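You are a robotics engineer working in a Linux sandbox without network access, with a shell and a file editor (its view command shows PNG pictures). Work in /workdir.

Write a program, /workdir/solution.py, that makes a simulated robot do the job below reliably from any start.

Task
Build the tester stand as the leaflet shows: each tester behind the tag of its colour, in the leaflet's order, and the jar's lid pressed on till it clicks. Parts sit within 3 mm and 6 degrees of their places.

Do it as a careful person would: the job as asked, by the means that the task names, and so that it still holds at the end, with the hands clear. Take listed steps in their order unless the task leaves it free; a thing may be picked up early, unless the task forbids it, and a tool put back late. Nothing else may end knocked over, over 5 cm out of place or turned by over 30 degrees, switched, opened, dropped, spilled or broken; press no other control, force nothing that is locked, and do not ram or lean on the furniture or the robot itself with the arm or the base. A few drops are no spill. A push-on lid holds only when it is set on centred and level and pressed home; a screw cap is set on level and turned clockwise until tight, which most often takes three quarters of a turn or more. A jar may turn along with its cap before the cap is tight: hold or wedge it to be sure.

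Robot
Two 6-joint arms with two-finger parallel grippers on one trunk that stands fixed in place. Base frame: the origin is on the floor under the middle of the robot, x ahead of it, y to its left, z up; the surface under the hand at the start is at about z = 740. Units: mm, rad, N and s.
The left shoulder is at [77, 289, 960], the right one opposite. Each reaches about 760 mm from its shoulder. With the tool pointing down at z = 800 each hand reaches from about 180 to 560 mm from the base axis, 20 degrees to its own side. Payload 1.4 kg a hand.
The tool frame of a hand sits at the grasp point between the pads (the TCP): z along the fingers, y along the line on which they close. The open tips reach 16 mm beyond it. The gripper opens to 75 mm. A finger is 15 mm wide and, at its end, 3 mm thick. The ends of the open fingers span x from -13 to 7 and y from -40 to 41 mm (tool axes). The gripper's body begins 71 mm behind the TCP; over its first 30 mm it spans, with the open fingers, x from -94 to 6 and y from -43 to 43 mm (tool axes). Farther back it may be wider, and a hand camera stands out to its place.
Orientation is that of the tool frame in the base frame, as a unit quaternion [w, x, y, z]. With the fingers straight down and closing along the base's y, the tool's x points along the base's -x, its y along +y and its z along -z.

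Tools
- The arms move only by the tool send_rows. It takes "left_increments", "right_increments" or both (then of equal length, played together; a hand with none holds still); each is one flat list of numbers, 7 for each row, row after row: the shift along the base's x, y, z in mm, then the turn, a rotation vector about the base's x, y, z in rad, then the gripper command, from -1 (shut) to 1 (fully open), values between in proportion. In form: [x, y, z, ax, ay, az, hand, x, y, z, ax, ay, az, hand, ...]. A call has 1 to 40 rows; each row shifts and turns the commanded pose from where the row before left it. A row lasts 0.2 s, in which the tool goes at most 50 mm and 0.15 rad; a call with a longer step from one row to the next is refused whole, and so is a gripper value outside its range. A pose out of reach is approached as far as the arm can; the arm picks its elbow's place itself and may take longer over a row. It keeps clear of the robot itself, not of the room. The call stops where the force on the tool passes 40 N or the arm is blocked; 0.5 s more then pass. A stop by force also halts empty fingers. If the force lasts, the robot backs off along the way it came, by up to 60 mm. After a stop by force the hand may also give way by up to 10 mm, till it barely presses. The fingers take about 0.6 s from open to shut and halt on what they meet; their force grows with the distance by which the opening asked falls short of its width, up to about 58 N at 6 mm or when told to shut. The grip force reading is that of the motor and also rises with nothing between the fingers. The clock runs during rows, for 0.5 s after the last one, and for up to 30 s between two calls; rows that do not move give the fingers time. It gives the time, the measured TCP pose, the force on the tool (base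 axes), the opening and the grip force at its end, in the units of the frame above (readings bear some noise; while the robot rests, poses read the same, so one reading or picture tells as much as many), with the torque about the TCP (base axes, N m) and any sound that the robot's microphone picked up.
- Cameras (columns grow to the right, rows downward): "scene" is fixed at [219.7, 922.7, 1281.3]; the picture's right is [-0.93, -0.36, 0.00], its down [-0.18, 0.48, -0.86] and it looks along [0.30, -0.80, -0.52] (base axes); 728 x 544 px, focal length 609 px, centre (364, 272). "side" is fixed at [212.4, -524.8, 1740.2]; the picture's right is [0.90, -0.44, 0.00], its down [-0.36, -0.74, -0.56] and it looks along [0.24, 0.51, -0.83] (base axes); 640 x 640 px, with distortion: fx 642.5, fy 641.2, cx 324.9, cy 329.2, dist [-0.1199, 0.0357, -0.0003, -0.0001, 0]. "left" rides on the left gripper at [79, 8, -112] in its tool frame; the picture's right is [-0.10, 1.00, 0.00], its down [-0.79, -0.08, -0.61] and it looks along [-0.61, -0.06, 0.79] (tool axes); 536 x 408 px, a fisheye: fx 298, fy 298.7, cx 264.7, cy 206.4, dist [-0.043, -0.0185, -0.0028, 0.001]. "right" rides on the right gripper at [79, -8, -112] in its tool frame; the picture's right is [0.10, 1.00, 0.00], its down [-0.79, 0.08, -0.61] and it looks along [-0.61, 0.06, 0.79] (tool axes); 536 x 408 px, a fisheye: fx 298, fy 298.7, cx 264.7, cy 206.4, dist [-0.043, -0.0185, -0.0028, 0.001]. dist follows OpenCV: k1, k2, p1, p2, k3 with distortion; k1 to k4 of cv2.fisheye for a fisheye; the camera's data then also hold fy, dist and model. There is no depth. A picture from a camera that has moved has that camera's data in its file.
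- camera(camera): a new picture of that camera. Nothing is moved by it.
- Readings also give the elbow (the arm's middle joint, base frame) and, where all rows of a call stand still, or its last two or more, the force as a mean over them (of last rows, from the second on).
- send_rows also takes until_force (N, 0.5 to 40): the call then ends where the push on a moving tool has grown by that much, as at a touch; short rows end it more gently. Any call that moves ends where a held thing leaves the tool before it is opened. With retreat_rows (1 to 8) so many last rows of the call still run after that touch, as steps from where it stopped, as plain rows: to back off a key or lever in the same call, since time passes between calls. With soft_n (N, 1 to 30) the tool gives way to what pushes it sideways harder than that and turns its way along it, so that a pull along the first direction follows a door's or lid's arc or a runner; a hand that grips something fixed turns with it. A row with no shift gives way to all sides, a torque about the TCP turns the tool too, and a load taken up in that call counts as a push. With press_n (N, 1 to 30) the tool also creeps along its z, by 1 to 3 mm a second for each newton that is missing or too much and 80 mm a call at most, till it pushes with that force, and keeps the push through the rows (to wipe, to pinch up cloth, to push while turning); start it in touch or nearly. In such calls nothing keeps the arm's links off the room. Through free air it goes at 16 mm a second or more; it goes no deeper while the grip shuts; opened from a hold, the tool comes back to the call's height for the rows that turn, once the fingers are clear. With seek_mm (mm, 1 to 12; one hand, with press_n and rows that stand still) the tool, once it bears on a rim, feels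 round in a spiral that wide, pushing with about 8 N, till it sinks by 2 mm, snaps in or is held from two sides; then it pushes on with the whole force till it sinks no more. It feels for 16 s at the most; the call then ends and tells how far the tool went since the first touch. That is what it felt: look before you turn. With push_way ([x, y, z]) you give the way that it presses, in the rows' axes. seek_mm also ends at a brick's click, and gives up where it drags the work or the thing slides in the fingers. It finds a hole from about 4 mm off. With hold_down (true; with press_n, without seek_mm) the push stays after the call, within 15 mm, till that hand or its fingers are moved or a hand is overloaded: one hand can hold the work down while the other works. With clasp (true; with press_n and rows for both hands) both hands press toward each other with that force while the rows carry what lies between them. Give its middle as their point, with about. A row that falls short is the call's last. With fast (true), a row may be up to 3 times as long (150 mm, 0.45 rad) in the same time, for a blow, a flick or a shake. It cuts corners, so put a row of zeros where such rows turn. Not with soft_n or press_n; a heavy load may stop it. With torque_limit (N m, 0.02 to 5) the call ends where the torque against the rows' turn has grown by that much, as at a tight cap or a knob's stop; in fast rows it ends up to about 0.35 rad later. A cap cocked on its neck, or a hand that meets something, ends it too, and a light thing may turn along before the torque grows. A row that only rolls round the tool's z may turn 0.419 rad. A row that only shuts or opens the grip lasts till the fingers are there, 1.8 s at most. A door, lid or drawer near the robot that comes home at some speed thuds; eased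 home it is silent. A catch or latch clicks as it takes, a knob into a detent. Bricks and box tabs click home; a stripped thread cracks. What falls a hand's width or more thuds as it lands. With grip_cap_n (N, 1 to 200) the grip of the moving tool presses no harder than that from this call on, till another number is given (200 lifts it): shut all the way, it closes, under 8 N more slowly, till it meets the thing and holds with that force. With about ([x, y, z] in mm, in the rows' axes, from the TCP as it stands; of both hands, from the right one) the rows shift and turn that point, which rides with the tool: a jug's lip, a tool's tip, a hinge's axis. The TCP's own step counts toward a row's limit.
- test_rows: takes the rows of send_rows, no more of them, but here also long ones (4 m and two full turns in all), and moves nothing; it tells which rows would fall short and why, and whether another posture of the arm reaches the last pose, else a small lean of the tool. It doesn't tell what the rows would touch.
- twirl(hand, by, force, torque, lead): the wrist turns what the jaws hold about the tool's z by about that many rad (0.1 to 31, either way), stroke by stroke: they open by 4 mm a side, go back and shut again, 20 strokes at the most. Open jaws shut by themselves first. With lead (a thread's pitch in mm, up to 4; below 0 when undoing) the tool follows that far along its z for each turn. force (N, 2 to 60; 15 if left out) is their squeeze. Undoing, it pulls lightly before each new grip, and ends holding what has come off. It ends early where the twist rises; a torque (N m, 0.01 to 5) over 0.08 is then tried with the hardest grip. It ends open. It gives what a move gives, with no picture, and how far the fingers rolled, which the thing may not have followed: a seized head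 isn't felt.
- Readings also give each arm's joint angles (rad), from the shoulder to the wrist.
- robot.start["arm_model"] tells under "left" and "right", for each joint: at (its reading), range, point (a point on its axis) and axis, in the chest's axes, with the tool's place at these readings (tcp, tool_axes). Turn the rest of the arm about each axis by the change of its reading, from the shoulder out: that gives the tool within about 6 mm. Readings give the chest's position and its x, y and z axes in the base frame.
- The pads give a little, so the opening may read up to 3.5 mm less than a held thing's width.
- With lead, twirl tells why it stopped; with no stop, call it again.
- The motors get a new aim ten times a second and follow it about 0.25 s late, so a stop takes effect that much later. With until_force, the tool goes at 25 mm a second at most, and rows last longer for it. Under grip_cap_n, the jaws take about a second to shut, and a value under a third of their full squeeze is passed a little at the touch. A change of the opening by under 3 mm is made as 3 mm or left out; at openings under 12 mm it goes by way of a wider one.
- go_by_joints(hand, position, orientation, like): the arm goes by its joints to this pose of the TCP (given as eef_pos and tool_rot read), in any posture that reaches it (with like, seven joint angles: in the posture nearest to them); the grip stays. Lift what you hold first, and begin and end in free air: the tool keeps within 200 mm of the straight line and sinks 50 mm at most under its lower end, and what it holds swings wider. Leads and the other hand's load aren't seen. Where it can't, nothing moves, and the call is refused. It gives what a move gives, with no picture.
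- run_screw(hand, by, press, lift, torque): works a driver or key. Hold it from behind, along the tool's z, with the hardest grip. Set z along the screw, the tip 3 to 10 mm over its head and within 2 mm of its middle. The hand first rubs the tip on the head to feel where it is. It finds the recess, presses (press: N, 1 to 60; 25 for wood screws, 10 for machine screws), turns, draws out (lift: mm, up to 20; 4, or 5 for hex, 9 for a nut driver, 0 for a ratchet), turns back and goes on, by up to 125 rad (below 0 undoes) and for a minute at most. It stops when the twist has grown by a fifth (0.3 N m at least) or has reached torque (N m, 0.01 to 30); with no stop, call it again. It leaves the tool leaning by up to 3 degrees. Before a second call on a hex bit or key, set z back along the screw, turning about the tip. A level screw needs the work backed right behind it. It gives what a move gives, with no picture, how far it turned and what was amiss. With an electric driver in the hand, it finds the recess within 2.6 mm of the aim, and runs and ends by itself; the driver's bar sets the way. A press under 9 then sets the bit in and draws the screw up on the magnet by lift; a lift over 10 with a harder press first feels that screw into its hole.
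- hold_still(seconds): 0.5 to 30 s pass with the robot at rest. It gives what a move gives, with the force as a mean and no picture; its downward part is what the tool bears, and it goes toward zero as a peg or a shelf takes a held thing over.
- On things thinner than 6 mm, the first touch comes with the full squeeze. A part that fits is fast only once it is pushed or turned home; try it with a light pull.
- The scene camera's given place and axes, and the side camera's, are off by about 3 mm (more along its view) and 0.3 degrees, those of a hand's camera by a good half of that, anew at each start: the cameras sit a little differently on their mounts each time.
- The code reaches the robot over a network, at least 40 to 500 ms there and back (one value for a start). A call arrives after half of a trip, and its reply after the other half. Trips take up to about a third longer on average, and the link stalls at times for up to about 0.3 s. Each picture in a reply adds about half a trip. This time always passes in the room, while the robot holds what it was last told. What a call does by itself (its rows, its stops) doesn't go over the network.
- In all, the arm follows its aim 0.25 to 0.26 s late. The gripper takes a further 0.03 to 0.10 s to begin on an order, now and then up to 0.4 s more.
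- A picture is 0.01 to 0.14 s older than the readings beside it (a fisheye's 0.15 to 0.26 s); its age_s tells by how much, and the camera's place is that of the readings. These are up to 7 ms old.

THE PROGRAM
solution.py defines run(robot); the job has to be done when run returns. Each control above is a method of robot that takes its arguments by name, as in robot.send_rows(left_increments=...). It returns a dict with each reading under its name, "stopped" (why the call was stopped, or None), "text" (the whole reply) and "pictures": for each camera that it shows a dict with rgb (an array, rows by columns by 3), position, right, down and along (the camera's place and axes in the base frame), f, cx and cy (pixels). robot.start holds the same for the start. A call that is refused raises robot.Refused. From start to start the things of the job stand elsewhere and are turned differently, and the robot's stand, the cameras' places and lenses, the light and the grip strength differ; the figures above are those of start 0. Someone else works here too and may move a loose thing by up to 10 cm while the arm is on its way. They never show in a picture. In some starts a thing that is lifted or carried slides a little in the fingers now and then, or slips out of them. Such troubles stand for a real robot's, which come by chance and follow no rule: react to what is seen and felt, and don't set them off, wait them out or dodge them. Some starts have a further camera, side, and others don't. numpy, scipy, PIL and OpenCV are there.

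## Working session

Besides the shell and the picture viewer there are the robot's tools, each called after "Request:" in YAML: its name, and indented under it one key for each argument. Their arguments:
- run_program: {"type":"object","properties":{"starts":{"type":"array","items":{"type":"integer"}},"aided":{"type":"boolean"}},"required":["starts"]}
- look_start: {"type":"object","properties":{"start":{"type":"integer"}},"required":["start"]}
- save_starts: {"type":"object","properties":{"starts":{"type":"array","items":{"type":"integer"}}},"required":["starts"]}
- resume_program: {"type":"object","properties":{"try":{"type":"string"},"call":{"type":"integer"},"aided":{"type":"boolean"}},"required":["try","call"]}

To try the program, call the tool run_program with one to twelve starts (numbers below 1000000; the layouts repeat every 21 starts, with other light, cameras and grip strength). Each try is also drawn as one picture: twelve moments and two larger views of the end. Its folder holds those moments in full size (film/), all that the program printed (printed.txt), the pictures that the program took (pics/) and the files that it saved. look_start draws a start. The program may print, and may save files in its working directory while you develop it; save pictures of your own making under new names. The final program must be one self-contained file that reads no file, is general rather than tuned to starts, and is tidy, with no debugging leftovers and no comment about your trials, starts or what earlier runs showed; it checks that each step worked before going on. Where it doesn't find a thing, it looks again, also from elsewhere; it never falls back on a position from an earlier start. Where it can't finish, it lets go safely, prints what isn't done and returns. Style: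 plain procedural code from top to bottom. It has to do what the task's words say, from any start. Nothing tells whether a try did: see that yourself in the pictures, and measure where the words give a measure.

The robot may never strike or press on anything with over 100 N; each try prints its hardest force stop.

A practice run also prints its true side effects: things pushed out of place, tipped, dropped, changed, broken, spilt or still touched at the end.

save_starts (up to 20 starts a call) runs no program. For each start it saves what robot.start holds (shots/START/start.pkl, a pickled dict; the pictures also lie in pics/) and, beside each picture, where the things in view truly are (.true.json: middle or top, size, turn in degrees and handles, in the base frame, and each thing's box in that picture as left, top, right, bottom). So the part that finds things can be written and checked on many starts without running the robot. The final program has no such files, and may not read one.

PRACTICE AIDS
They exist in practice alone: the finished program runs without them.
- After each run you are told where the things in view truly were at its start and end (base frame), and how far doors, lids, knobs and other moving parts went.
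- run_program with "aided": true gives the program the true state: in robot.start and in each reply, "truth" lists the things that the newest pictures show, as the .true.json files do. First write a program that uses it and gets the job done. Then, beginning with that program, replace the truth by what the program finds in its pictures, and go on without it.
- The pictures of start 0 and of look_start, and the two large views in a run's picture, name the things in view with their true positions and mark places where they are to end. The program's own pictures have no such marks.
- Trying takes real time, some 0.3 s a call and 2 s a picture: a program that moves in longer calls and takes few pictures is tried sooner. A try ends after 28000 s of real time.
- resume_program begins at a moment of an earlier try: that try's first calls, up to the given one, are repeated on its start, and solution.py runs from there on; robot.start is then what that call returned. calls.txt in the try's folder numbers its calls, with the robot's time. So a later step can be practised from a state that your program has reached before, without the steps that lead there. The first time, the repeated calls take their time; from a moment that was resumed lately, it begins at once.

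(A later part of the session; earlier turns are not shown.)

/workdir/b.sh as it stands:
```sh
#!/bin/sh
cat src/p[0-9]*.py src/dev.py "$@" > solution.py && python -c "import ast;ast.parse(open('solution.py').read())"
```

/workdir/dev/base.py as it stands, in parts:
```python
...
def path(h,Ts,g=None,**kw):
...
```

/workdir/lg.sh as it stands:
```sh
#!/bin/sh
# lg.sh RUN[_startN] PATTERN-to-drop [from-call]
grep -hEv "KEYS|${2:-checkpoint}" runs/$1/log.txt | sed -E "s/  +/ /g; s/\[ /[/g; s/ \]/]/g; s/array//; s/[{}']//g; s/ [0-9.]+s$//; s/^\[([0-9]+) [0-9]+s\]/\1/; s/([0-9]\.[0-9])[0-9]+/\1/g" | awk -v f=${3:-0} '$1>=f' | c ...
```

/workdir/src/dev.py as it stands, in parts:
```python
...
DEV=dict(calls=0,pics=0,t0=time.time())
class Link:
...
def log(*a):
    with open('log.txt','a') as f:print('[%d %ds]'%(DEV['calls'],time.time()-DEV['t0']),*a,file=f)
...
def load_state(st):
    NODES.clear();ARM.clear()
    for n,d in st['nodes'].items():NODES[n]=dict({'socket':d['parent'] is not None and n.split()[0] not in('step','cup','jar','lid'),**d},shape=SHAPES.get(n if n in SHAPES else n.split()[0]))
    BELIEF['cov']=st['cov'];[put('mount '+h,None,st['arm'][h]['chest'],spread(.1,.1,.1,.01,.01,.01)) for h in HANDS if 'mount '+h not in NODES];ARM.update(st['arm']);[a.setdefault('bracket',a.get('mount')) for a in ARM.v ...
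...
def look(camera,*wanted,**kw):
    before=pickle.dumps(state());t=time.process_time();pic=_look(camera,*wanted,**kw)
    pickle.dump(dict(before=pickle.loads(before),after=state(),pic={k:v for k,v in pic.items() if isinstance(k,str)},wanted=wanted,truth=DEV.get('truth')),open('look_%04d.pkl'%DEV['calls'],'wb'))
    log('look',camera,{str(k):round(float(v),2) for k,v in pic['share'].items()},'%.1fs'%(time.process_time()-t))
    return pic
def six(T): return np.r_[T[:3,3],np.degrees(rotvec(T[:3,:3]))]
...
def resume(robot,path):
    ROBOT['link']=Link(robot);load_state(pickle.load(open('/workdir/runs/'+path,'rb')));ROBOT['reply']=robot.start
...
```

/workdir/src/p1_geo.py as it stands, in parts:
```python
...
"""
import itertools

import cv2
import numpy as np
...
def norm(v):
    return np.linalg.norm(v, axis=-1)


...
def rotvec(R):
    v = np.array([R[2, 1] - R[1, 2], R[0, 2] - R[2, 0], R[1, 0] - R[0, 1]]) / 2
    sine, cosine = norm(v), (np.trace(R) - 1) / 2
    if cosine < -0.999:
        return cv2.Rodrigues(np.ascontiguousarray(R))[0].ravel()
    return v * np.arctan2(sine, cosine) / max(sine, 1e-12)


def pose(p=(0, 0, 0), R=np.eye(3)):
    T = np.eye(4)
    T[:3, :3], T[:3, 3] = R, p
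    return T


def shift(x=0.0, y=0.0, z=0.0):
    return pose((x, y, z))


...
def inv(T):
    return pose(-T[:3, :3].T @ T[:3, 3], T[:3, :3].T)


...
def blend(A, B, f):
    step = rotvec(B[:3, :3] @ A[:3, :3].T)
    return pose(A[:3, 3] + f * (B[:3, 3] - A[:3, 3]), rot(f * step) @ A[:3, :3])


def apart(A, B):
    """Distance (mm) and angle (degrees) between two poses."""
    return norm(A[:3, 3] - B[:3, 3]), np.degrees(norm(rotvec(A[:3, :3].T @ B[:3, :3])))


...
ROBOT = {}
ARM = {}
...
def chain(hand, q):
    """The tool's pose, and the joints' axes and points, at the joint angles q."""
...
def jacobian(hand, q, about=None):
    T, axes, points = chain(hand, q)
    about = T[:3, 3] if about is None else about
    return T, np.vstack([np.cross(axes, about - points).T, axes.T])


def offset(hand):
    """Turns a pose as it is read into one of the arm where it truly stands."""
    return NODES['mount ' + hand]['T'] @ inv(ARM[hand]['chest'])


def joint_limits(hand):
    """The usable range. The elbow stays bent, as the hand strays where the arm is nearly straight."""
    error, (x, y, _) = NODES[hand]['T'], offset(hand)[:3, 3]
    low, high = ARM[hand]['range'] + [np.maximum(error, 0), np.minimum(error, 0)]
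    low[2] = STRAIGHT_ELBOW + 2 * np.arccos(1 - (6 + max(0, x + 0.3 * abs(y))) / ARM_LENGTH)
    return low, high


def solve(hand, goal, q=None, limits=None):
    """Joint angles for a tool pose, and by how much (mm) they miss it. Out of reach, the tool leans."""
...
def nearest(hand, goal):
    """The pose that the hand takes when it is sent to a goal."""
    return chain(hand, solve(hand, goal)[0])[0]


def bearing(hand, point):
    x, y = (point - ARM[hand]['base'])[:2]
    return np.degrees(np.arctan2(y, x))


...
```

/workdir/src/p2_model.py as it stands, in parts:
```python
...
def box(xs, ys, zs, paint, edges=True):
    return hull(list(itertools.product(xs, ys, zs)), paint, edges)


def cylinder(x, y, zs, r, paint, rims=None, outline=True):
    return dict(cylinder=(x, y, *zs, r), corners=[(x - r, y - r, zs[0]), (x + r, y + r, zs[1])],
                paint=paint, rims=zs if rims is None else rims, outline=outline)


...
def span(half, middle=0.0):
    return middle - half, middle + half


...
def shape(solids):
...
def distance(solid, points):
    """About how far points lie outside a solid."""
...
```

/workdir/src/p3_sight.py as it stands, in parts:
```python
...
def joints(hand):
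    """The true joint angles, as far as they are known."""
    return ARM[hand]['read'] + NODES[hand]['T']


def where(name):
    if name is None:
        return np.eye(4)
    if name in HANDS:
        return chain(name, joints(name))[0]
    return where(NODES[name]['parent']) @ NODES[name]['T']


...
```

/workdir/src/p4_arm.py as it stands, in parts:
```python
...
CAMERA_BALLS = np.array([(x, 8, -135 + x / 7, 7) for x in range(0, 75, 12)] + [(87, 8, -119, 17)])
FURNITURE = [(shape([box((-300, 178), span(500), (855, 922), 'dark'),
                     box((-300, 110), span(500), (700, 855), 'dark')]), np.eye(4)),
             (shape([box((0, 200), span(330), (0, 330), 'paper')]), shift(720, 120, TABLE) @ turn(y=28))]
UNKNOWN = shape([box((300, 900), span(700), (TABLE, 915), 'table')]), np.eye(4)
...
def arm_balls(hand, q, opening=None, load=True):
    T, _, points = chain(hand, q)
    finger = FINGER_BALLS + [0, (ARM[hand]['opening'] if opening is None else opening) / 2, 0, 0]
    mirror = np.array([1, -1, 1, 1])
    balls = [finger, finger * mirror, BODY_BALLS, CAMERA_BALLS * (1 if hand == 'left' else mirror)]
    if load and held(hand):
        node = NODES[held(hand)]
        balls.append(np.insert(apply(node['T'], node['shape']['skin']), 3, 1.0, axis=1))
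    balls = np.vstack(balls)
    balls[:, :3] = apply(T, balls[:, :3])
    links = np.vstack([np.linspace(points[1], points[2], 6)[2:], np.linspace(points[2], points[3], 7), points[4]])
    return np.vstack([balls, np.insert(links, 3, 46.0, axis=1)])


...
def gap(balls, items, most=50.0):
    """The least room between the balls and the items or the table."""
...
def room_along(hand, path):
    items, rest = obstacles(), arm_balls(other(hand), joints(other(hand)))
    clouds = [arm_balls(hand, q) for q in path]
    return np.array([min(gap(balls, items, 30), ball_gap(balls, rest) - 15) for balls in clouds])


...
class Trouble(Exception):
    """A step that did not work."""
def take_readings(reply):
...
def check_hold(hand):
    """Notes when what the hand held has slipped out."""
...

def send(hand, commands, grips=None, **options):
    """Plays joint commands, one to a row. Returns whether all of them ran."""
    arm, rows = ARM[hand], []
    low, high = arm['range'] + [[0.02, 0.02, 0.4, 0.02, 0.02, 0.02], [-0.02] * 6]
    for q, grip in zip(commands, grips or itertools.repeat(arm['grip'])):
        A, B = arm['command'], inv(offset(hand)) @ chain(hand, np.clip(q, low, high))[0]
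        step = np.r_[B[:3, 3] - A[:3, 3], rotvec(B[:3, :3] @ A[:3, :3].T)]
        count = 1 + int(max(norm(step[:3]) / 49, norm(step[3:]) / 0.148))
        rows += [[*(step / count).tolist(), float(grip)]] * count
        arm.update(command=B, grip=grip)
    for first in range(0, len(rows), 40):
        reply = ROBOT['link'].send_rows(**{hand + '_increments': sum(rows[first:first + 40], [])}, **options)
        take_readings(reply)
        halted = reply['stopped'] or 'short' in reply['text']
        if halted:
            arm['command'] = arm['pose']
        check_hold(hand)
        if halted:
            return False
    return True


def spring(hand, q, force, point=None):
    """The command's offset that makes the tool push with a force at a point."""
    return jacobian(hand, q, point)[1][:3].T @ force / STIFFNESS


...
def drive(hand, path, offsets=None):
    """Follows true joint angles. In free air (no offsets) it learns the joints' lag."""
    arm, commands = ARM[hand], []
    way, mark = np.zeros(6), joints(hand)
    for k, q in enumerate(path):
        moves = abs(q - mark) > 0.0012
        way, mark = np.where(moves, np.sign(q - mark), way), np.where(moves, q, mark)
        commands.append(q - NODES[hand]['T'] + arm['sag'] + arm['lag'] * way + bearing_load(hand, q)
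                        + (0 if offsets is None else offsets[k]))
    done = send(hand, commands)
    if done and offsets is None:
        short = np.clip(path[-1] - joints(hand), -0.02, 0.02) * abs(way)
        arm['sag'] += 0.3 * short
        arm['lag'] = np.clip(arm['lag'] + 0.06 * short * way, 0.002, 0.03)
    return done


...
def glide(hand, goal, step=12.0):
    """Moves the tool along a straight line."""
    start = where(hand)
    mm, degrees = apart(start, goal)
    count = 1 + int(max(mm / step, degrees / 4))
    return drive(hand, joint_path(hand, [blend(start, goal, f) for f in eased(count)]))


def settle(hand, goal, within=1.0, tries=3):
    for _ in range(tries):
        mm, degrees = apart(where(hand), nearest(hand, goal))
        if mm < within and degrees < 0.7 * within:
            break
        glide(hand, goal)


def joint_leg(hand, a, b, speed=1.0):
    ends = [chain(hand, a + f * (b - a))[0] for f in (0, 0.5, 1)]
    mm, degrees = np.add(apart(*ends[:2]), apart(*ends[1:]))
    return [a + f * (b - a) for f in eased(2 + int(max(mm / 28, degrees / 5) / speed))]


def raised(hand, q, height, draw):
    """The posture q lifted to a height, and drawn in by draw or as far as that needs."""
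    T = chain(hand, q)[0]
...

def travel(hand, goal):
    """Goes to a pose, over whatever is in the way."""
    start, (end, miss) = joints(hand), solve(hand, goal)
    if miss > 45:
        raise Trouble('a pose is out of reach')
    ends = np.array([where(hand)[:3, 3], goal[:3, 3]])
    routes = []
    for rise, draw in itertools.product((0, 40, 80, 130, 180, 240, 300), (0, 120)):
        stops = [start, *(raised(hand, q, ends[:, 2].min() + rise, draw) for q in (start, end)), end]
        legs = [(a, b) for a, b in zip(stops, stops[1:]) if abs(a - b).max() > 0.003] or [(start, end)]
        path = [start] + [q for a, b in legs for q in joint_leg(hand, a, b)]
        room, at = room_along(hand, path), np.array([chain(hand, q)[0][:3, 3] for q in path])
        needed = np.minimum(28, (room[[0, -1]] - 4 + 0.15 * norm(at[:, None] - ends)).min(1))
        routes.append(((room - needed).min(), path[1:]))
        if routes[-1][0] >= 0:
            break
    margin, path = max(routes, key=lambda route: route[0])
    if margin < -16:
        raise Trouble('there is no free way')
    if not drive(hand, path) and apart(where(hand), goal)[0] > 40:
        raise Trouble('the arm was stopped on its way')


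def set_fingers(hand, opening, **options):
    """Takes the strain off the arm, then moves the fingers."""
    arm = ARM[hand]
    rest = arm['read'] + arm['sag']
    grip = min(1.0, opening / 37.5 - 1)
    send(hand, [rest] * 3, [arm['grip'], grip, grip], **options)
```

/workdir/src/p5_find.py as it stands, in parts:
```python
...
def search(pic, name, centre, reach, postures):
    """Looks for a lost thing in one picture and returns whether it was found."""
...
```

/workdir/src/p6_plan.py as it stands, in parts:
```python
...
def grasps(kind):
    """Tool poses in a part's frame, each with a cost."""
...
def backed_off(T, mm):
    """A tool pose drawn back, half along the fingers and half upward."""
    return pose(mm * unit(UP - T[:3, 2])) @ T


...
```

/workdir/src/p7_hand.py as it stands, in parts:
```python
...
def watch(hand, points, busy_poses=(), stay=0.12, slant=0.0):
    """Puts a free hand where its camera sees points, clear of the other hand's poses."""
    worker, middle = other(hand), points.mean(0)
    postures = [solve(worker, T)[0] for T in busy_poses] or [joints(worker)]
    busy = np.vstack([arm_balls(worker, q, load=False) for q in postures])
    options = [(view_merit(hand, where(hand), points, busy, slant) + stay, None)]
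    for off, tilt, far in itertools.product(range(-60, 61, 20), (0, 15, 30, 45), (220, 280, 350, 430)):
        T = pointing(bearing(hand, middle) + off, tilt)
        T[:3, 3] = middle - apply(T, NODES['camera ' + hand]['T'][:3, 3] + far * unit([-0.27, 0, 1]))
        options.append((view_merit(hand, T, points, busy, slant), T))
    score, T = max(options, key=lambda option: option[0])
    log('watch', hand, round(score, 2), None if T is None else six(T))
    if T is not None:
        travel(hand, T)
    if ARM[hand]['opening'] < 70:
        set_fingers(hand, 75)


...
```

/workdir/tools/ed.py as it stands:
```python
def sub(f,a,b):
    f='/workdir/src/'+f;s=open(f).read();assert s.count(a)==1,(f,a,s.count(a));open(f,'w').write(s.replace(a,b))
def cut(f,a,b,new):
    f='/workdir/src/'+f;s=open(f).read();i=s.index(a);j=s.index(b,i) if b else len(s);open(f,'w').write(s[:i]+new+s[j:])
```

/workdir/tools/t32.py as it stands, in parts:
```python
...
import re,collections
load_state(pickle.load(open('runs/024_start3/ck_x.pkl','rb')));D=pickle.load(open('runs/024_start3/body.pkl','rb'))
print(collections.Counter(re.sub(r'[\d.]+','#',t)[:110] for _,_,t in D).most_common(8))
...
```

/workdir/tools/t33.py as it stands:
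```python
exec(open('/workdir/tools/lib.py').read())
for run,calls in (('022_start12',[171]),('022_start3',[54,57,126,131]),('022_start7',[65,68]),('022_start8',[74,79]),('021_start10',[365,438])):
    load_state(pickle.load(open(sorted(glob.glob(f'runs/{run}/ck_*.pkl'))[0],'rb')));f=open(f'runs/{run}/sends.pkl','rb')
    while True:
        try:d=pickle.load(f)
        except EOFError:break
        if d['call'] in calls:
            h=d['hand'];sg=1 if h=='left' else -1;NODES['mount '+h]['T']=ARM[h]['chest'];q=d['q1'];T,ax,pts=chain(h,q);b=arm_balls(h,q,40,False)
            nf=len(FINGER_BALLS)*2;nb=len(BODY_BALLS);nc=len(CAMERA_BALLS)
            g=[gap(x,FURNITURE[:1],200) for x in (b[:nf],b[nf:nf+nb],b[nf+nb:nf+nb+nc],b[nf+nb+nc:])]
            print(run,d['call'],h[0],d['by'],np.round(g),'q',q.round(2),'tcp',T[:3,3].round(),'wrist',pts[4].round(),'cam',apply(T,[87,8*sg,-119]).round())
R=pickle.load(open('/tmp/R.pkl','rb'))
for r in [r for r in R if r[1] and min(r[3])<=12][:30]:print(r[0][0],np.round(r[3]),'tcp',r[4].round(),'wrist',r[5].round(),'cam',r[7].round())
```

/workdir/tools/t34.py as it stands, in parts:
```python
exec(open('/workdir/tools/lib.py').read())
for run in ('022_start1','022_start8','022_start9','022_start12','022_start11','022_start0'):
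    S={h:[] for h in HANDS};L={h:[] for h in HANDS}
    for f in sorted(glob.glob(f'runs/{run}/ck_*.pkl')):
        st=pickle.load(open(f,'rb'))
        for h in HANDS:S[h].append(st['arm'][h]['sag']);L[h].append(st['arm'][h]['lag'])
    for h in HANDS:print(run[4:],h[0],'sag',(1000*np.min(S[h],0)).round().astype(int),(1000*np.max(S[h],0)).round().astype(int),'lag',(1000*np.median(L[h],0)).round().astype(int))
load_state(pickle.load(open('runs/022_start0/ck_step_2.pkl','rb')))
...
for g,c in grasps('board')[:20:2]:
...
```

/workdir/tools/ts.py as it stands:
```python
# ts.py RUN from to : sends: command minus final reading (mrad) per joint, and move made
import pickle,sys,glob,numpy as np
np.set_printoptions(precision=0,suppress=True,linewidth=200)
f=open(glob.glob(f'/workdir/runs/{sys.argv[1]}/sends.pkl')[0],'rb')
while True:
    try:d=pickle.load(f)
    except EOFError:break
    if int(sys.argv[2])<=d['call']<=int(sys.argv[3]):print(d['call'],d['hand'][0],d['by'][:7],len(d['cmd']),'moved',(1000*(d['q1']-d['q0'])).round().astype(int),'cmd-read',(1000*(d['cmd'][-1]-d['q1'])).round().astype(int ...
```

```bash
cd /workdir && cat > tools/t35.py <<'E'
exec(open('/workdir/tools/lib.py').read())
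load_state(pickle.load(open('runs/022_start0/ck_step_2.pkl','rb')))
W=where('board');g=grasps('board')[2][0];goal=backed_off(W@g,55);hand='left'
q = np.array([-np.radians(bearing(hand, goal[:3, 3])), 0.9, 1.3, 0.5, 1.57, 0.0])
scale, before = np.array([1, 1, 1, 60, 60, 60.0]), np.inf
low, high = joint_limits(hand);print(low,high)
for step in range(25):
    T, J = jacobian(hand, q)
    error = np.r_[goal[:3, 3] - T[:3, 3], rotvec(goal[:3, :3] @ T[:3, :3].T)] * scale
    miss, J = norm(error), J * scale[:, None]
    print(step,round(miss,2),q)
    for _ in range(2):
        move = J.T @ np.linalg.solve(J @ J.T + np.eye(6) * (0.3 + 2 * miss), error)
        J = J * ~((q <= low) & (move < 0) | (q >= high) & (move > 0))
    q, before = np.clip(q + move / max(1, abs(move).max() / 0.5), low, high), miss
E
python tools/t35.py
```

```text
[-2.58 -1.54  0.55 -1.54  0.06 -2.05] [3.02 2.06 3.05 1.48 3.11 2.06]
0 117.24 [-0.19  0.9   1.3   0.5   1.57  0.  ]
1 80.45 [-0.19  0.92  1.17  0.64  1.43 -0.5 ]
2 45.89 [-0.18  0.99  0.97  0.9   1.34 -1.  ]
3 15.84 [-0.17  1.13  0.62  1.3   1.34 -1.5 ]
4 106.11 [-0.15  1.34  0.55  1.48  1.43 -1.65]
5 27.76 [-0.16  1.14  0.55  1.48  1.4  -1.83]
6 26.29 [-0.18  1.15  0.55  1.48  1.37 -1.93]
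7 26.29 [-0.18  1.15  0.55  1.48  1.36 -1.93]
8 26.28 [-0.18  1.15  0.55  1.48  1.36 -1.93]
9 26.28 [-0.18  1.15  0.55  1.48  1.36 -1.93]
10 26.28 [-0.18  1.15  0.55  1.48  1.36 -1.93]
11 26.28 [-0.18  1.15  0.55  1.48  1.36 -1.93]
12 26.28 [-0.18  1.15  0.55  1.48  1.36 -1.93]
13 26.28 [-0.18  1.15  0.55  1.48  1.36 -1.93]
14 26.28 [-0.18  1.15  0.55  1.48  1.36 -1.93]
15 26.28 [-0.18  1.15  0.55  1.48  1.36 -1.93]
16 26.28 [-0.18  1.15  0.55  1.48  1.36 -1.93]
17 26.28 [-0.18  1.15  0.55  1.48  1.36 -1.93]
18 26.28 [-0.18  1.15  0.55  1.48  1.36 -1.93]
19 26.28 [-0.18  1.15  0.55  1.48  1.36 -1.93]
20 26.28 [-0.18  1.15  0.55  1.48  1.36 -1.93]
21 26.28 [-0.18  1.15  0.55  1.48  1.36 -1.93]
22 26.28 [-0.18  1.15  0.55  1.48  1.36 -1.93]
23 26.28 [-0.18  1.15  0.55  1.48  1.36 -1.93]
24 26.28 [-0.18  1.15  0.55  1.48  1.36 -1.93]
```

```bash
cd /workdir && python - <<'E'
exec(open('/workdir/tools/ed.py').read())
sub('p1_geo.py','''        for _ in range(2):
            move = J.T @ np.linalg.solve(J @ J.T + np.eye(6) * (0.3 + 2 * miss), error)
            J = J * ~((q <= low) & (move < 0) | (q >= high) & (move > 0))
''','''        move = J.T @ error
        for _ in range(2):
            J = J * ~((q <= low) & (move < 0) | (q >= high) & (move > 0))
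            move = J.T @ np.linalg.solve(J @ J.T + np.eye(6) * (0.3 + 2 * miss), error)
''')
E
python tools/t34.py | tail -10
cat > tools/t36.py <<'E'
exec(open('/workdir/tools/lib.py').read())
load_state(pickle.load(open('runs/022_start0/ck_step_2.pkl','rb')))
lo,hi=joint_limits('left');r=np.random.default_rng(1);bad=0;n=0
for k in range(1500):
    q=r.uniform(lo,hi);T=chain('left',q)[0]
    if T[0,3]<200 or T[2,3]<750 or T[2,3]>1100 or T[2,2]>-.5:continue
    n+=1;m=solve('left',T)[1]
    if m>1:bad+=1;print(q,round(m,1),solve('left',T)[0])
print(n,bad)
E
python tools/t36.py | tail -8
```

```text
[ 0.  0. 48.] 0.0 [(9, array([0.6, 2.3])), (13, array([0.9, 3.4])), (18, array([1.2, 4.6]))]
[ 0.  0. 48.] 8.0 [(11, array([0.7, 2.8])), (16, array([1. , 4.1])), (21, array([1.4, 5.4]))]
[ 0.  0. 48.] 20.0 [(17, array([1.1, 4.3])), (22, array([1.4, 5.6])), (28, array([1.8, 7.1]))]
[20.  0. 48.] 4.0 [(9, array([0.6, 2.3])), (14, array([0.9, 3.5])), (19, array([1.2, 4.8]))]
[20.  0. 48.] 13.0 [(11, array([0.7, 2.9])), (16, array([1.1, 4.1])), (21, array([1.4, 5.4]))]
[40.  0. 48.] 0.0 [(9, array([0.6, 2.4])), (14, array([0.9, 3.5])), (19, array([1.2, 4.7]))]
[40.  0. 48.] 8.0 [(9, array([0.6, 2.4])), (14, array([0.9, 3.6])), (19, array([1.3, 4.8]))]
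[40.  0. 48.] 20.0 [(12, array([0.8, 3. ])), (17, array([1.1, 4.3])), (22, array([1.4, 5.6]))]
[60.  0. 48.] 4.0 [(10, array([0.6, 2.5])), (14, array([0.9, 3.6])), (19, array([1.3, 4.9]))]
[60.  0. 48.] 13.0 [(9, array([0.6, 2.4])), (14, array([0.9, 3.6])), (19, array([1.3, 4.9]))]
37 0
```

```bash
cd /workdir && cat > tools/t37.py <<'E'
exec(open('/workdir/tools/lib.py').read())
R=pickle.load(open('/tmp/R.pkl','rb')) if os.path.exists('/tmp/R.pkl') else None
bad=np.array([r[1] for r in R]);print(len(R),bad.sum())
def test(solids):
    F=[(shape(solids),np.eye(4))];g=np.array([gap(r[8]+[0,0,0,0],F,200) if r[8][:,2].min()>760 else gap(r[8]+[0,0,500,0],[(F[0][0],shift(z=500))],200) for r in R])
    print(' '.join('%d:%d/%d'%(a,bad[(g>=a)&(g<a+6)].sum(),((g>=a)&(g<a+6)).sum()) for a in range(-24,48,6)));return g
A=[box((-300, 178), span(500), (855, 922), 'dark'),box((-300, 110), span(500), (700, 855), 'dark')]
test(A)
for r,z in ((45,1050),(55,1060)):g=test(A+[cylinder(77,289,(900,z),r,'dark')])
for k in np.nonzero(bad&(g>-2))[0]:
    r=R[k];b=r[8];F=shape(A+[cylinder(77,289,(900,1060),55,'dark')]);d=np.min([distance(s,b[:,:3])-b[:,3] for s in F['solids']],0);print(round(g[k]),d.argmin(),len(b),b[d.argmin()].round(),'tcp',r[4].round(),'cam',r[7].round())
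E
python tools/t37.py; python tools/t33.py | head -12
```

```text
672 35
-24:1/7 -18:4/22 -12:6/27 -6:6/38 0:6/32 6:2/30 12:3/36 18:1/42 24:2/42 30:1/44 36:1/50 42:2/46
-24:3/39 -18:3/32 -12:1/18 -6:0/6 0:0/4 6:0/2 12:0/1 18:0/0 24:0/0 30:0/0 36:0/0 42:0/0
-24:2/27 -18:0/7 -12:0/1 -6:0/7 0:0/2 6:0/0 12:0/0 18:0/0 24:0/0 30:0/0 36:0/0 42:0/0
022_start12 171 l travel [ 77. 133.  95.  48.] q [ 0.5  -1.01  2.36  1.04  1.74  0.14] tcp [ 205.  245. 1009.] wrist [ 149.  251. 1186.] cam [  68.  293. 1034.]
022_start3 54 r drag [20. 36. 70. 50.] q [ 1.16  0.99  1.16  0.66  1.42 -0.36] tcp [258. 177. 777.] wrist [277. 194. 960.] cam [265.  54. 857.]
022_start3 57 r glide [21. 33. 67. 49.] q [ 1.17  1.    1.16  0.67  1.42 -0.35] tcp [254. 178. 777.] wrist [273. 196. 961.] cam [262.  55. 858.]
022_start3 126 r travel [ -3.   8. -23.  76.] q [ 1.13  0.23  2.33 -0.51  1.37  0.16] tcp [218. 127. 896.] wrist [ 210.   15. 1045.] cam [172. -12. 874.]
022_start3 131 r travel [ -3.   8. -23.  77.] q [ 1.13  0.23  2.33 -0.51  1.36  0.16] tcp [217. 127. 896.] wrist [ 210.   16. 1045.] cam [172. -12. 874.]
022_start7 65 l drag [12.  9.  6. 33.] q [ 1.03  0.56  2.01  0.56  1.61 -0.19] tcp [228.  49. 768.] wrist [256. -29. 934.] cam [201. 132. 888.]
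022_start7 68 l glide [16.  5.  4. 32.] q [ 1.03  0.56  2.01  0.59  1.61 -0.19] tcp [224.  54. 772.] wrist [255. -27. 936.] cam [199. 134. 893.]
022_start8 74 l drag [ 12.  33. 101.  75.] q [ 0.66  0.37  2.36  0.49  1.6  -1.19] tcp [272. 193. 769.] wrist [299. 115. 929.] cam [309. 266. 891.]
022_start8 79 l travel [-30. -24.  67.  47.] q [ 0.63  0.18  2.39  1.06  1.63 -1.09] tcp [187. 268. 845.] wrist [262. 152. 962.] cam [253. 311. 970.]
021_start10 365 l travel [ 71. 122.  90.  56.] q [ 0.41 -0.92  2.38  0.96  1.62  0.03] tcp [220. 238. 996.] wrist [ 175.  250. 1176.] cam [  88.  295. 1029.]
021_start10 438 l travel [ 52. 118.  94.  60.] q [ 0.73 -0.87  2.36  1.05  1.79  0.29] tcp [194. 213. 988.] wrist [ 159.  212. 1170.] cam [  66.  270. 1033.]
l [-16.  44.  10.  55.] tcp [195. 418. 918.] wrist [ 178.  370. 1096.] cam [108. 303. 949.]
```

```bash
cd /workdir && cat > tools/t37.py <<'E'
exec(open('/workdir/tools/lib.py').read())
R=pickle.load(open('/tmp/R.pkl','rb'))
bad=np.array([r[1] for r in R]);print(len(R),bad.sum())
load_state(pickle.load(open('runs/024_start3/ck_x.pkl','rb')));print(chain('left',joints('left'))[2].round())
R=[(*r[:8],np.delete(r[8],[-12,-11],0)) for r in R]
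def test(solids):
    F=[(shape(solids),shift(z=500))];g=np.array([gap(r[8]+[0,0,500,0],F,200) for r in R])
    print(' '.join('%d:%d/%d'%(a,bad[(g>=a)&(g<a+6)].sum(),((g>=a)&(g<a+6)).sum()) for a in range(-24,48,6)));return g
A=[box((-300, 178), span(500), (855, 922), 'dark'),box((-300, 110), span(500), (700, 855), 'dark')]
test(A)
for r,z in ((45,1050),(55,1060)):g=test(A+[cylinder(77,289,(900,z),r,'dark')])
for k in np.nonzero(bad&(g>-8))[0]:
    r=R[k];b=r[8];F=shape(A+[cylinder(77,289,(900,1060),55,'dark')]);d=np.min([distance(s,b[:,:3])-b[:,3] for s in F['solids']],0);print(round(g[k]),d.argmin(),len(b),b[d.argmin()].round(),'tcp',r[4].round(),'cam',r[7].round())
E
python tools/t37.py
```

```text
672 35
[[  60.  300.  919.]
 [  79.  307.  960.]
 [ 138.  330. 1216.]
 [ 373.  419. 1240.]
 [ 410.  433. 1167.]
 [ 373.  419. 1131.]]
-24:1/7 -18:4/22 -12:6/27 -6:6/38 0:6/32 6:2/30 12:3/36 18:1/29 24:2/31 30:1/41 36:1/40 42:2/39
-24:5/11 -18:4/23 -12:4/29 -6:6/41 0:2/33 6:1/32 12:1/38 18:0/29 24:0/27 30:0/39 36:0/36 42:0/36
-24:2/13 -18:4/25 -12:4/30 -6:5/42 0:0/31 6:1/30 12:1/33 18:0/31 24:0/31 30:0/38 36:0/34 42:0/40
13 131 145 [194. -54. 843.   7.] tcp [307. -77. 769.] cam [168. -51. 812.]
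-2 131 145 [183. 199. 856.   7.] tcp [259. 283. 778.] cam [167. 177. 826.]
0 133 145 [177.  13. 848.   7.] tcp [298. -24. 778.] cam [168.  16. 836.]
-1 134 145 [174.  96. 839.  17.] tcp [301. 123. 768.] cam [174.  96. 839.]
6 133 145 [183. 229. 843.   7.] tcp [305. 219. 767.] cam [173. 229. 831.]
-4 130 145 [176. -11. 852.   7.] tcp [287.   5. 776.] cam [145. -18. 811.]
-7 134 145 [129. 328. 977.  17.] tcp [247. 416. 974.] cam [129. 328. 977.]
-1 141 145 [ 164.  243. 1070.   46.] tcp [289. 197. 770.] cam [152. 226. 818.]
```

```bash
cd /workdir && ./lg.sh 022_start11 "guess" 424 | head -24; python tools/ts.py 022_start11 426 438; sed -n 428,438p runs/022_start11/calls.txt | cut -c1-160; cat dev/x1.py | head -30
```

```text
424 look left plinth: 0.8, right tray: 0.9, left tray: 0.8, tester green: 0.6
425 look right plinth: 0.8, left tray: 0.9, tester green: 0.7
425 DONE tester green [-0.4 0.4 -0.3 -2.7 -0.9 -11.2] lean 0.1 (([-0.9 , -0.1, -0. , 10.]), 0)
425 == checkpoint tester green call 425
425 PICK tester blue [11.4 9.9 9.9] [0. 0. 71.] 30.0
427 look right right tray: 0.8, tester blue: 0.9
429 look right right tray: 0.9, tester blue: 1.0
435 shut [1.8 -0.2 0.9 -0.2 0.2 0.1] 0.0
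437 TROUBLE the fingers missed the tester blue
437 PICK tester blue [10.4 9.9 9.9] [0. 0. 69.3] 40.0
440 look right right tray: 0.9, tester blue: 0.0
440 TROUBLE the tester blue is not where it was
440 watch right 0.1 [585.3 -315.3 895.6 -55.2 140.9 14.8]
443 look right right tray: 0.8, plinth: 0.8, left tray: 0.8
444 look scene plinth: 0.8, left tray: 0.9, right tray: 0.8
445 look side plinth: 0.8, left tray: 0.8, right tray: 0.9
445 watch right 0.2 [524.8 -336.1 909.5 -53.2 156.8 7.0]
447 look right right tray: 0.8, plinth: 0.8, left tray: 0.8
447 watch right -0.1 [561.6 -156.7 944.9 12.3 149.5 -3.3]
449 look right right tray: 0.8
449 watch right 0.1 [560.1 -340.1 944.9 7.0 149.8 -1.9]
451 look right right tray: 0.9
451 watch right 0.2 [547.9 -182.3 857.5 -74.4 148.7 9.8]
453 look right plinth: 0.8, right tray: 0.8
426 r travel 28 moved [-921  209 -208    4   17  -22] cmd-read [-3  6  9 -5  1 -3] F [-2. -0.  1.]
428 r glide 3 moved [ -3  53  15 -71   2   0] cmd-read [ -7  13  15 -11   2  -2] F [ 1. -1.  1.]
430 r glide 1 moved [   2   63 -108   88    5   -3] cmd-read [-6 -2 12 -5  3 -5] F [-4. -0. -2.]
431 r glide 1 moved [ -2  -9  16 -19   0   0] cmd-read [ -7 -29  13  -9   3   0] F [ 6.  0. -1.]
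432 r glide 1 moved [-1  2 -9 15 -2  1] cmd-read [ -2 -15   6  -3   7  -2] F [ 4.  0. -1.]
433 r glide 5 moved [  6  64 -23 -58   6   0] cmd-read [ -5   2  14 -13   2  -2] F [3. 0. 0.]
434 r glide 1 moved [-5 -1  9  7 -2  0] cmd-read [ -8 -31  21  -3  -9  -6] F [ 2.  0. -1.]
435 r grip 3 moved [-1  0  4 -3 -4  0] cmd-read [ -4 -13  11  -5   1  -1] F [-0.  1. -1.]
436 r let_go 3 moved [0 0 0 0 0 0] cmd-read [ -5 -13  14  -8  -3  -1] F [1. 0. 2.]
437 r glide 7 moved [   0 -110   11   85    3    2] cmd-read [ -6 -27  10  10  -6  -3] F [4. 2. 0.]
438 r travel 3 moved [   2 -222  473 -414    8   13] cmd-read [  0 -24  16 -16  10   4] F [ 4.  1. -0.]
428 738.3 s send_rows
429 738.4 s camera
430 739.6 s send_rows
431 740.5 s send_rows
432 741.4 s send_rows
433 743.0 s send_rows
434 743.9 s send_rows
435 745.3 s send_rows
436 746.7 s send_rows
437 748.8 s send_rows
438 751.0 s send_rows
def run(robot):
    connect(Link(robot));declare_things();data=[]
    def say(tag):
        r=ROBOT['reply'];print(tag,six(ARM['right']['pose']).round(1),'|',[l for l in r['text'].split('\n') if not l.startswith(('left_','right_','chest','t:','right joints'))],r['stopped'])
    def rows(n,*v):
        take_readings(robot.send_rows(right_increments=[*v,1.0]*n));say('rows %d %s'%(n,v))
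    for h in HANDS:park(h)
    for h,sg in (('left',1),('right',-1)):
        for k in range(500):
            p=np.array([RNG.uniform(190,400),sg*RNG.uniform(-170,450),RNG.uniform(765,1000)])
            T=pose(p)@pointing(bearing(h,p)+RNG.uniform(-90,90),RNG.uniform(0,55));q,miss=solve(h,T)
            if miss>.1 or gap(arm_balls(h,q),FURNITURE[:1],200)>90 or gap(arm_balls(h,q),FURNITURE[:1],200)<-20:continue
            A,B=ARM[h]['command'],inv(offset(h))@T
            r=robot.test_rows(**{h+'_increments':[*(B[:3,3]-A[:3,3]).tolist(),*rotvec(B[:3,:3]@A[:3,:3].T).tolist(),1.0]})
            data.append((h,B,r['text']))
    pickle.dump(data,open('body.pkl','wb'));checkpoint('x')
    drive('right',joint_leg('right',joints('right'),solve('right',shift(240,-60,900)@pointing(0,30))[0]));say('at')
    rows(10,-20,0,0,0,0,0)
    rows(2,0,0,0,0,0,0)
    rows(1,5,0,0,0,0,0)
    rows(5,20,0,0,0,0,0)
    rows(8,-20,0,0,0,0,0)
    r=ROBOT['reply']
    try:take_readings(robot.go_by_joints(hand='right',position=list(r['right_eef_pos']),orientation=list(r['right_tool_rot']),like=list(r['right_joint angles'])));say('joints')
    except robot.Refused as e:print('refused',e)
    rows(5,20,0,0,0,0,0)
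```

```bash
cd /workdir && python - <<'E'
exec(open('/workdir/tools/ed.py').read())
sub('p1_geo.py','import itertools\n','import itertools\nimport re\n')
sub('p4_arm.py','''FURNITURE = [(shape([box((-300, 178), span(500), (855, 922), 'dark'),
                     box((-300, 110), span(500), (700, 855), 'dark')]), np.eye(4)),
''','''FURNITURE = [(shape([box((-300, 184), span(500), (849, 922), 'dark'),
                     box((-300, 110), span(500), (700, 855), 'dark'),
                     *(cylinder(77, y, (900, 1060), 55, 'dark') for y in span(289))]), np.eye(4)),
''')
sub('p4_arm.py','np.linspace(points[1], points[2], 6)[2:], np.linspace','np.linspace(points[1], points[2], 6)[4], np.linspace')
cut('p4_arm.py','def send(','def spring(','''def last_aim(reply, aims):
    """The pose that a hand is left commanded to after rows that led through these aims."""
    short = re.search(r'row (\\d+): .*?short by ([\\d.]+) mm and ([\\d.]+) rad', reply['text'])
    if not short:
        return aims[-1]
    end, before = aims[int(short[1])], aims[int(short[1]) - 1]
    missed = float(short[2]) + 3 * np.degrees(float(short[3]))
    return blend(end, before, min(1, missed / (np.dot(apart(end, before), (1, 3)) + 1e-6)))


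def send(hand, commands, grips=None, **options):
    """Plays joint commands, one to a row. Returns whether all of them ran."""
    arm, rows, aims = ARM[hand], [], [ARM[hand]['command']]
    low, high = arm['range'] + [[0.02, 0.02, 0.4, 0.02, 0.02, 0.02], [-0.02] * 6]
    for q, grip in zip(commands, grips or itertools.repeat(arm['grip'])):
        A, B = aims[-1], inv(offset(hand)) @ chain(hand, np.clip(q, low, high))[0]
        step = np.r_[B[:3, 3] - A[:3, 3], rotvec(B[:3, :3] @ A[:3, :3].T)]
        count = 1 + int(max(norm(step[:3]) / 49, norm(step[3:]) / 0.148))
        rows += [[*(step / count).tolist(), float(grip)]] * count
        aims += [blend(A, B, (k + 1) / count) for k in range(count)]
    for first in range(0, len(rows), 40):
        reply = ROBOT['link'].send_rows(**{hand + '_increments': sum(rows[first:first + 40], [])}, **options)
        take_readings(reply)
        arm['command'] = arm['pose'] if reply['stopped'] else last_aim(reply, aims[first:first + 41])
        arm['grip'] = rows[first:first + 40][-1][-1]
        check_hold(hand)
        if reply['stopped'] or 'short' in reply['text']:
            return False
    return True


''')
sub('p4_arm.py','''        arm['sag'] += 0.3 * short
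''','''        arm['sag'] = np.clip(arm['sag'] + 0.3 * short, -0.03, 0.03)
''')
cut('p4_arm.py','def settle(','def joint_leg(','''def settle(hand, goal, within=1.0, tries=3):
    """Closes in on a goal and returns whether it came near. A hand that is held up learns nothing."""
    arm, goal = ARM[hand], nearest(hand, goal)
    learned = dict(sag=arm['sag'], lag=arm['lag'])
    for _ in range(tries):
        mm, degrees = apart(where(hand), goal)
        if mm < within and degrees < 0.7 * within:
            break
        glide(hand, goal)
    near = apart(where(hand), goal)[0] < within + 4.5
    if not near:
        arm.update(learned)
    return near


''')
cut('p4_arm.py','def travel(','def set_fingers(','''def route(hand, goal):
    """The best way to a pose over whatever is between, and the room (mm) that it has to spare."""
    start, (end, miss) = joints(hand), solve(hand, goal)
    if miss > 45:
        return -100.0, []
    ends = np.array([where(hand)[:3, 3], goal[:3, 3]])
    routes = []
    for rise, draw in itertools.product((0, 40, 80, 130, 180, 240, 300), (0, 120, -80)):
        stops = [start, *(raised(hand, q, ends[:, 2].min() + rise, draw) for q in (start, end)), end]
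        legs = [(a, b) for a, b in zip(stops, stops[1:]) if abs(a - b).max() > 0.003] or [(start, end)]
        path = [start] + [q for a, b in legs for q in joint_leg(hand, a, b)]
        room, at = room_along(hand, path), np.array([chain(hand, q)[0][:3, 3] for q in path])
        needed = np.minimum(28, (room[[0, -1]] - 4 + 0.15 * norm(at[:, None] - ends)).min(1))
        routes.append(((room - needed).min(), path[1:]))
        if routes[-1][0] >= 0:
            break
    return max(routes, key=lambda option: option[0])


def travel(hand, goal):
    spare, path = route(hand, goal)
    if spare < 0:log('tight route',hand,round(spare,1))
    if spare < -16:
        raise Trouble(f'the {hand} hand has no free way')
    if not drive(hand, path) and apart(where(hand), goal)[0] > 40:
        raise Trouble(f'the {hand} hand was stopped on its way')


''')
sub('p7_hand.py','''    score, T = max(options, key=lambda option: option[0])
    log('watch', hand, round(score, 2), None if T is None else six(T))
    if T is not None:
        travel(hand, T)
''','''    for score, T in sorted(options, key=lambda option: -option[0])[:8]:
        spare, path = (0, []) if T is None else route(hand, T)
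        log('watch', hand, round(score, 2), None if T is None else six(T), round(spare))
        if spare > -6:
            if path:
                drive(hand, path)
            break
''')
E
cat > dev/x2.py <<'E'
def run(robot):
    resume(robot,'022_start11/ck_tester_green.pkl')
    load_state(pickle.load(open('/workdir/runs/022_start11/look_0429.pkl','rb'))['after']);ROBOT['link']=Link(robot)
    take_readings(robot.start)
    for c in ('right','side','scene'):
        p=look(c,'tester blue')
        print([ (t['centre'],t['tilt']) for t in DEV['truth'] if 'blue tester' in t['name']])
    print(six(inv(where('tester blue')@pose())@where('right')))
    for g in (-.4,-.5,-.6,-.8,-1):
        r=robot.send_rows(right_increments=[0,0,0,0,0,0,g]*3);take_readings(r);print(g,r['right_opening'],r['right_grip_force'],r.get('heard'))
        p=look('right');print([ (t['centre'],t['tilt']) for t in DEV['truth'] if 'blue tester' in t['name']])
E
./b.sh dev/x2.py
```

```text
(no output)
```

Request:
resume_program:
  try: "022_start11"
  call: 434
  aided: true

```text
start 11: the program ran to its end; ended at 755 s after 13 calls; force stops 0; side effects: ts tester blue is still touched; picture: runs/025_start11/film.png
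truly, at the start (base frame, mm): pink stone plinth middle [542.0, 142.0, 750.0], turned -96.0 degrees; stepped side middle [620.0, 476.0, 825.0], turned -3.0 degrees; stepped side middle [663.0, 474.0, 825.0], turned -3.0 degrees; wooden step middle [307.0, 339.0, 748.0], turned -69.0 degrees; wooden step middle [475.0, 415.0, 754.0], turned -83.0 degrees; name board middle [572.0, 423.0, 778.0], turned -93.0 degrees; red scent tag middle [469.0, -129.0, 763.0], turned -91.0 degrees; red tester middle [582.0, -202.0, 784.0], turned -91.0 degrees; orange scent tag middle [466.0, -269.0, 763.0], turned -91.0 degrees; orange tester middle [643.0, -133.0, 784.0], turned -91.0 degrees; yellow scent tag middle [429.0, -129.0, 763.0], turned -91.0 degrees; yellow tester middle [642.0, -203.0, 784.0], turned -91.0 degrees; green scent tag middle [468.0, -199.0, 763.0], turned -91.0 degrees; green tester middle [580.0, -272.0, 784.0], turned -91.0 degrees; blue scent tag middle [426.0, -269.0, 763.0], turned -91.0 degrees; blue tester middle [640.0, -273.0, 784.0], turned -91.0 degrees
truly, at the end (base frame, mm): pink stone plinth middle [401.0, 109.0, 750.0], turned -50.0 degrees; stepped side middle [483.0, 55.0, 825.0], turned -50.0 degrees; stepped side middle [360.0, 200.0, 825.0], turned -50.0 degrees; wooden step middle [433.0, 137.0, 832.0], turned -50.0 degrees; wooden step middle [395.0, 104.0, 798.0], turned -50.0 degrees; name board middle [459.0, 160.0, 905.0], turned -50.0 degrees; red scent tag middle [383.0, 171.0, 846.0], turned -50.0 degrees; red tester middle [402.0, 186.0, 864.0], turned -60.0 degrees; orange scent tag middle [421.0, 127.0, 846.0], turned -50.0 degrees; orange tester middle [439.0, 142.0, 864.0], turned -59.0 degrees; yellow scent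 tag middle [459.0, 83.0, 846.0], turned -50.0 degrees; yellow tester middle [476.0, 98.0, 864.0], turned -58.0 degrees; green scent tag middle [345.0, 137.0, 812.0], turned -50.0 degrees; green tester middle [363.0, 154.0, 830.0], turned -40.0 degrees; blue scent tag middle [382.0, 94.0, 812.0], turned -50.0 degrees; blue tester middle [640.0, -274.0, 786.0], turned -87.0 degrees
[([640.0, -273.0, 784.0], 0)]
[([640.0, -273.0, 784.0], 0)]
[([640.0, -273.0, 784.0], 0)]
[   0.84   -0.78   67.7  -114.51  107.52   30.35]
-0.4 22.6 0.0 None
[([640.0, -273.0, 784.0], 0)]
-0.5 18.5 0.1 None
[([640.0, -274.0, 784.0], 0)]
-0.6 17.0 14.5 None
[([640.0, -274.0, 784.0], 0)]
-0.8 16.6 53.1 None
[([640.0, -274.0, 785.0], 0)]
-1 16.6 53.4 None
[([640.0, -274.0, 785.0], 0)]
```

```bash
cd /workdir && cat runs/025_start11/printed.txt; ls runs/025_start11 | head -20; S=380 python tools/vl.py 025_start11 $(ls runs/025_start11 | grep look_ | sed 's/look_0*//;s/.pkl//' | sed -n '1p;2p;3p;6p' | sed 's/$/:tester_blue/' | tr '\n' ' ')
```

```text
[([640.0, -273.0, 784.0], 0)]
[([640.0, -273.0, 784.0], 0)]
[([640.0, -273.0, 784.0], 0)]
[   0.84   -0.78   67.7  -114.51  107.52   30.35]
-0.4 22.6 0.0 None
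[([640.0, -273.0, 784.0], 0)]
-0.5 18.5 0.1 None
[([640.0, -274.0, 784.0], 0)]
-0.6 17.0 14.5 None
[([640.0, -274.0, 784.0], 0)]
-0.8 16.6 53.1 None
[([640.0, -274.0, 785.0], 0)]
-1 16.6 53.4 None
[([640.0, -274.0, 785.0], 0)]
calls.txt
film
film.png
log.txt
look_0430.pkl
look_0431.pkl
look_0432.pkl
look_0433.pkl
look_0434.pkl
look_0435.pkl
look_0436.pkl
look_0437.pkl
pics
printed.txt
solution.py
```

View /workdir/viz/v.png

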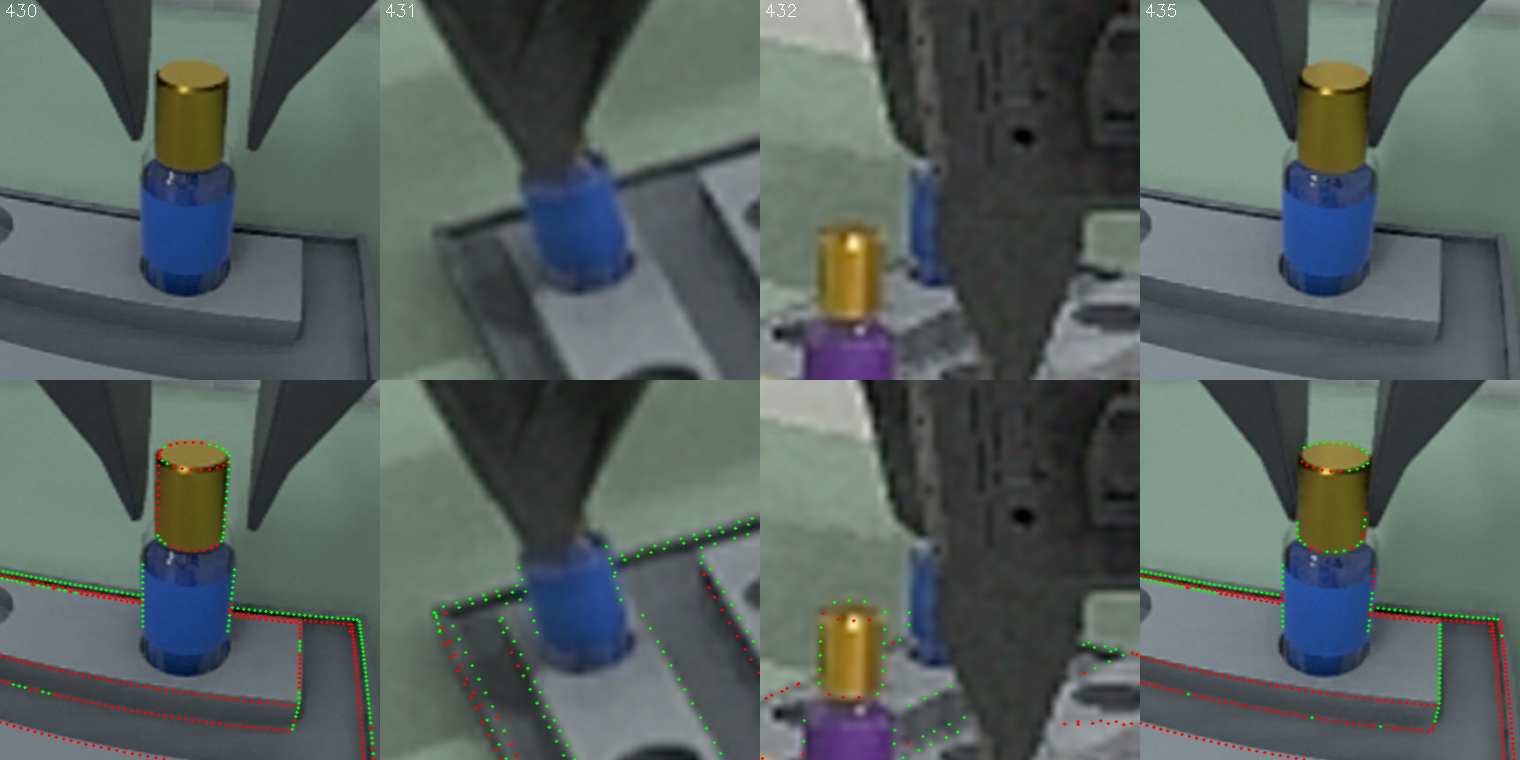

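```bash
cd /workdir && cat > dev/x2.py <<'E'
def run(robot):
    resume(robot,'022_start11/ck_tester_green.pkl')
    load_state(pickle.load(open('/workdir/runs/022_start11/look_0429.pkl','rb'))['after']);ROBOT['link']=Link(robot)
    take_readings(robot.start)
    print(robot.start['text'][:1500])
    for c in ('right','side'):
        p=look(c)
        print([ (t['centre'],t['tilt']) for t in DEV['truth'] if 'blue tester' in t['name']])
E
./b.sh dev/x2.py
```

```text
(no output)
```

Request:
resume_program:
  try: "022_start11"
  call: 435
  aided: true

```text
start 11: the program ran to its end; ended at 746 s after 2 calls; force stops 0; side effects: none; picture: runs/026_start11/film.png
truly, at the start (base frame, mm): pink stone plinth middle [542.0, 142.0, 750.0], turned -96.0 degrees; stepped side middle [620.0, 476.0, 825.0], turned -3.0 degrees; stepped side middle [663.0, 474.0, 825.0], turned -3.0 degrees; wooden step middle [307.0, 339.0, 748.0], turned -69.0 degrees; wooden step middle [475.0, 415.0, 754.0], turned -83.0 degrees; name board middle [572.0, 423.0, 778.0], turned -93.0 degrees; red scent tag middle [469.0, -129.0, 763.0], turned -91.0 degrees; red tester middle [582.0, -202.0, 784.0], turned -91.0 degrees; orange scent tag middle [466.0, -269.0, 763.0], turned -91.0 degrees; orange tester middle [643.0, -133.0, 784.0], turned -91.0 degrees; yellow scent tag middle [429.0, -129.0, 763.0], turned -91.0 degrees; yellow tester middle [642.0, -203.0, 784.0], turned -91.0 degrees; green scent tag middle [468.0, -199.0, 763.0], turned -91.0 degrees; green tester middle [580.0, -272.0, 784.0], turned -91.0 degrees; blue scent tag middle [426.0, -269.0, 763.0], turned -91.0 degrees; blue tester middle [640.0, -273.0, 784.0], turned -91.0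 degrees
truly, at the end (base frame, mm): pink stone plinth middle [401.0, 109.0, 750.0], turned -50.0 degrees; stepped side middle [483.0, 55.0, 825.0], turned -50.0 degrees; stepped side middle [360.0, 200.0, 825.0], turned -50.0 degrees; wooden step middle [433.0, 137.0, 832.0], turned -50.0 degrees; wooden step middle [395.0, 104.0, 798.0], turned -50.0 degrees; name board middle [459.0, 160.0, 905.0], turned -50.0 degrees; red scent tag middle [383.0, 171.0, 846.0], turned -50.0 degrees; red tester middle [402.0, 186.0, 864.0], turned -60.0 degrees; orange scent tag middle [421.0, 127.0, 846.0], turned -50.0 degrees; orange tester middle [439.0, 142.0, 864.0], turned -59.0 degrees; yellow scent tag middle [459.0, 83.0, 846.0], turned -50.0 degrees; yellow tester middle [476.0, 98.0, 864.0], turned -58.0 degrees; green scent tag middle [345.0, 137.0, 812.0], turned -50.0 degrees; green tester middle [363.0, 154.0, 830.0], turned -40.0 degrees; blue scent tag middle [382.0, 94.0, 812.0], turned -50.0 degrees; blue tester middle [611.0, -271.0, 769.0], turned -92.0 degrees
t: 745.3
left_eef_pos: [240.0, 275.6, 986.3]
left_tool_rot: [0.389, 0.362, 0.84, -0.113]
left_contact_force: [-0.5, 0.0, 0.1]
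left_mean force: [0.56, -0.03, 0.2]
left_torque: [-0.02, 0.04, -0.03]
left_opening: 75.1
left_grip_force: 0.1
left_joint angles: [-0.29, -0.838, 0.0, 2.423, 1.005, 0.909, -0.908]
left_elbow: [-109.0, 250.0, 1137.1]
right_eef_pos: [642.1, -275.7, 813.0]
right_tool_rot: [0.24, 0.005, 0.971, 0.016]
right_contact_force: [0.3, 0.3, -1.2]
right_mean force: [0.77, 0.42, -0.29]
right_torque: [-0.01, -0.03, 0.0]
right_opening: 0.0
right_grip_force: 35.3
right_joint angles: [0.035, 1.127, 0.0, 0.792, 0.737, 1.56, 0.049]
right_elbow: [318.1, -291.0, 1072.8]
right joints allow a turn about the tool's z of: [1.92, -2.094]
chest position: [0.1, 0.0, 960.0]
chest axes: [[1.0, 0.0, 0.0], [0.0, 1.0, 0.0], [0.0, 0.0, 1.0]]
[([611.0, -271.0, 769.0], 97)]
[([611.0, -271.0, 769.0], 97)]
```

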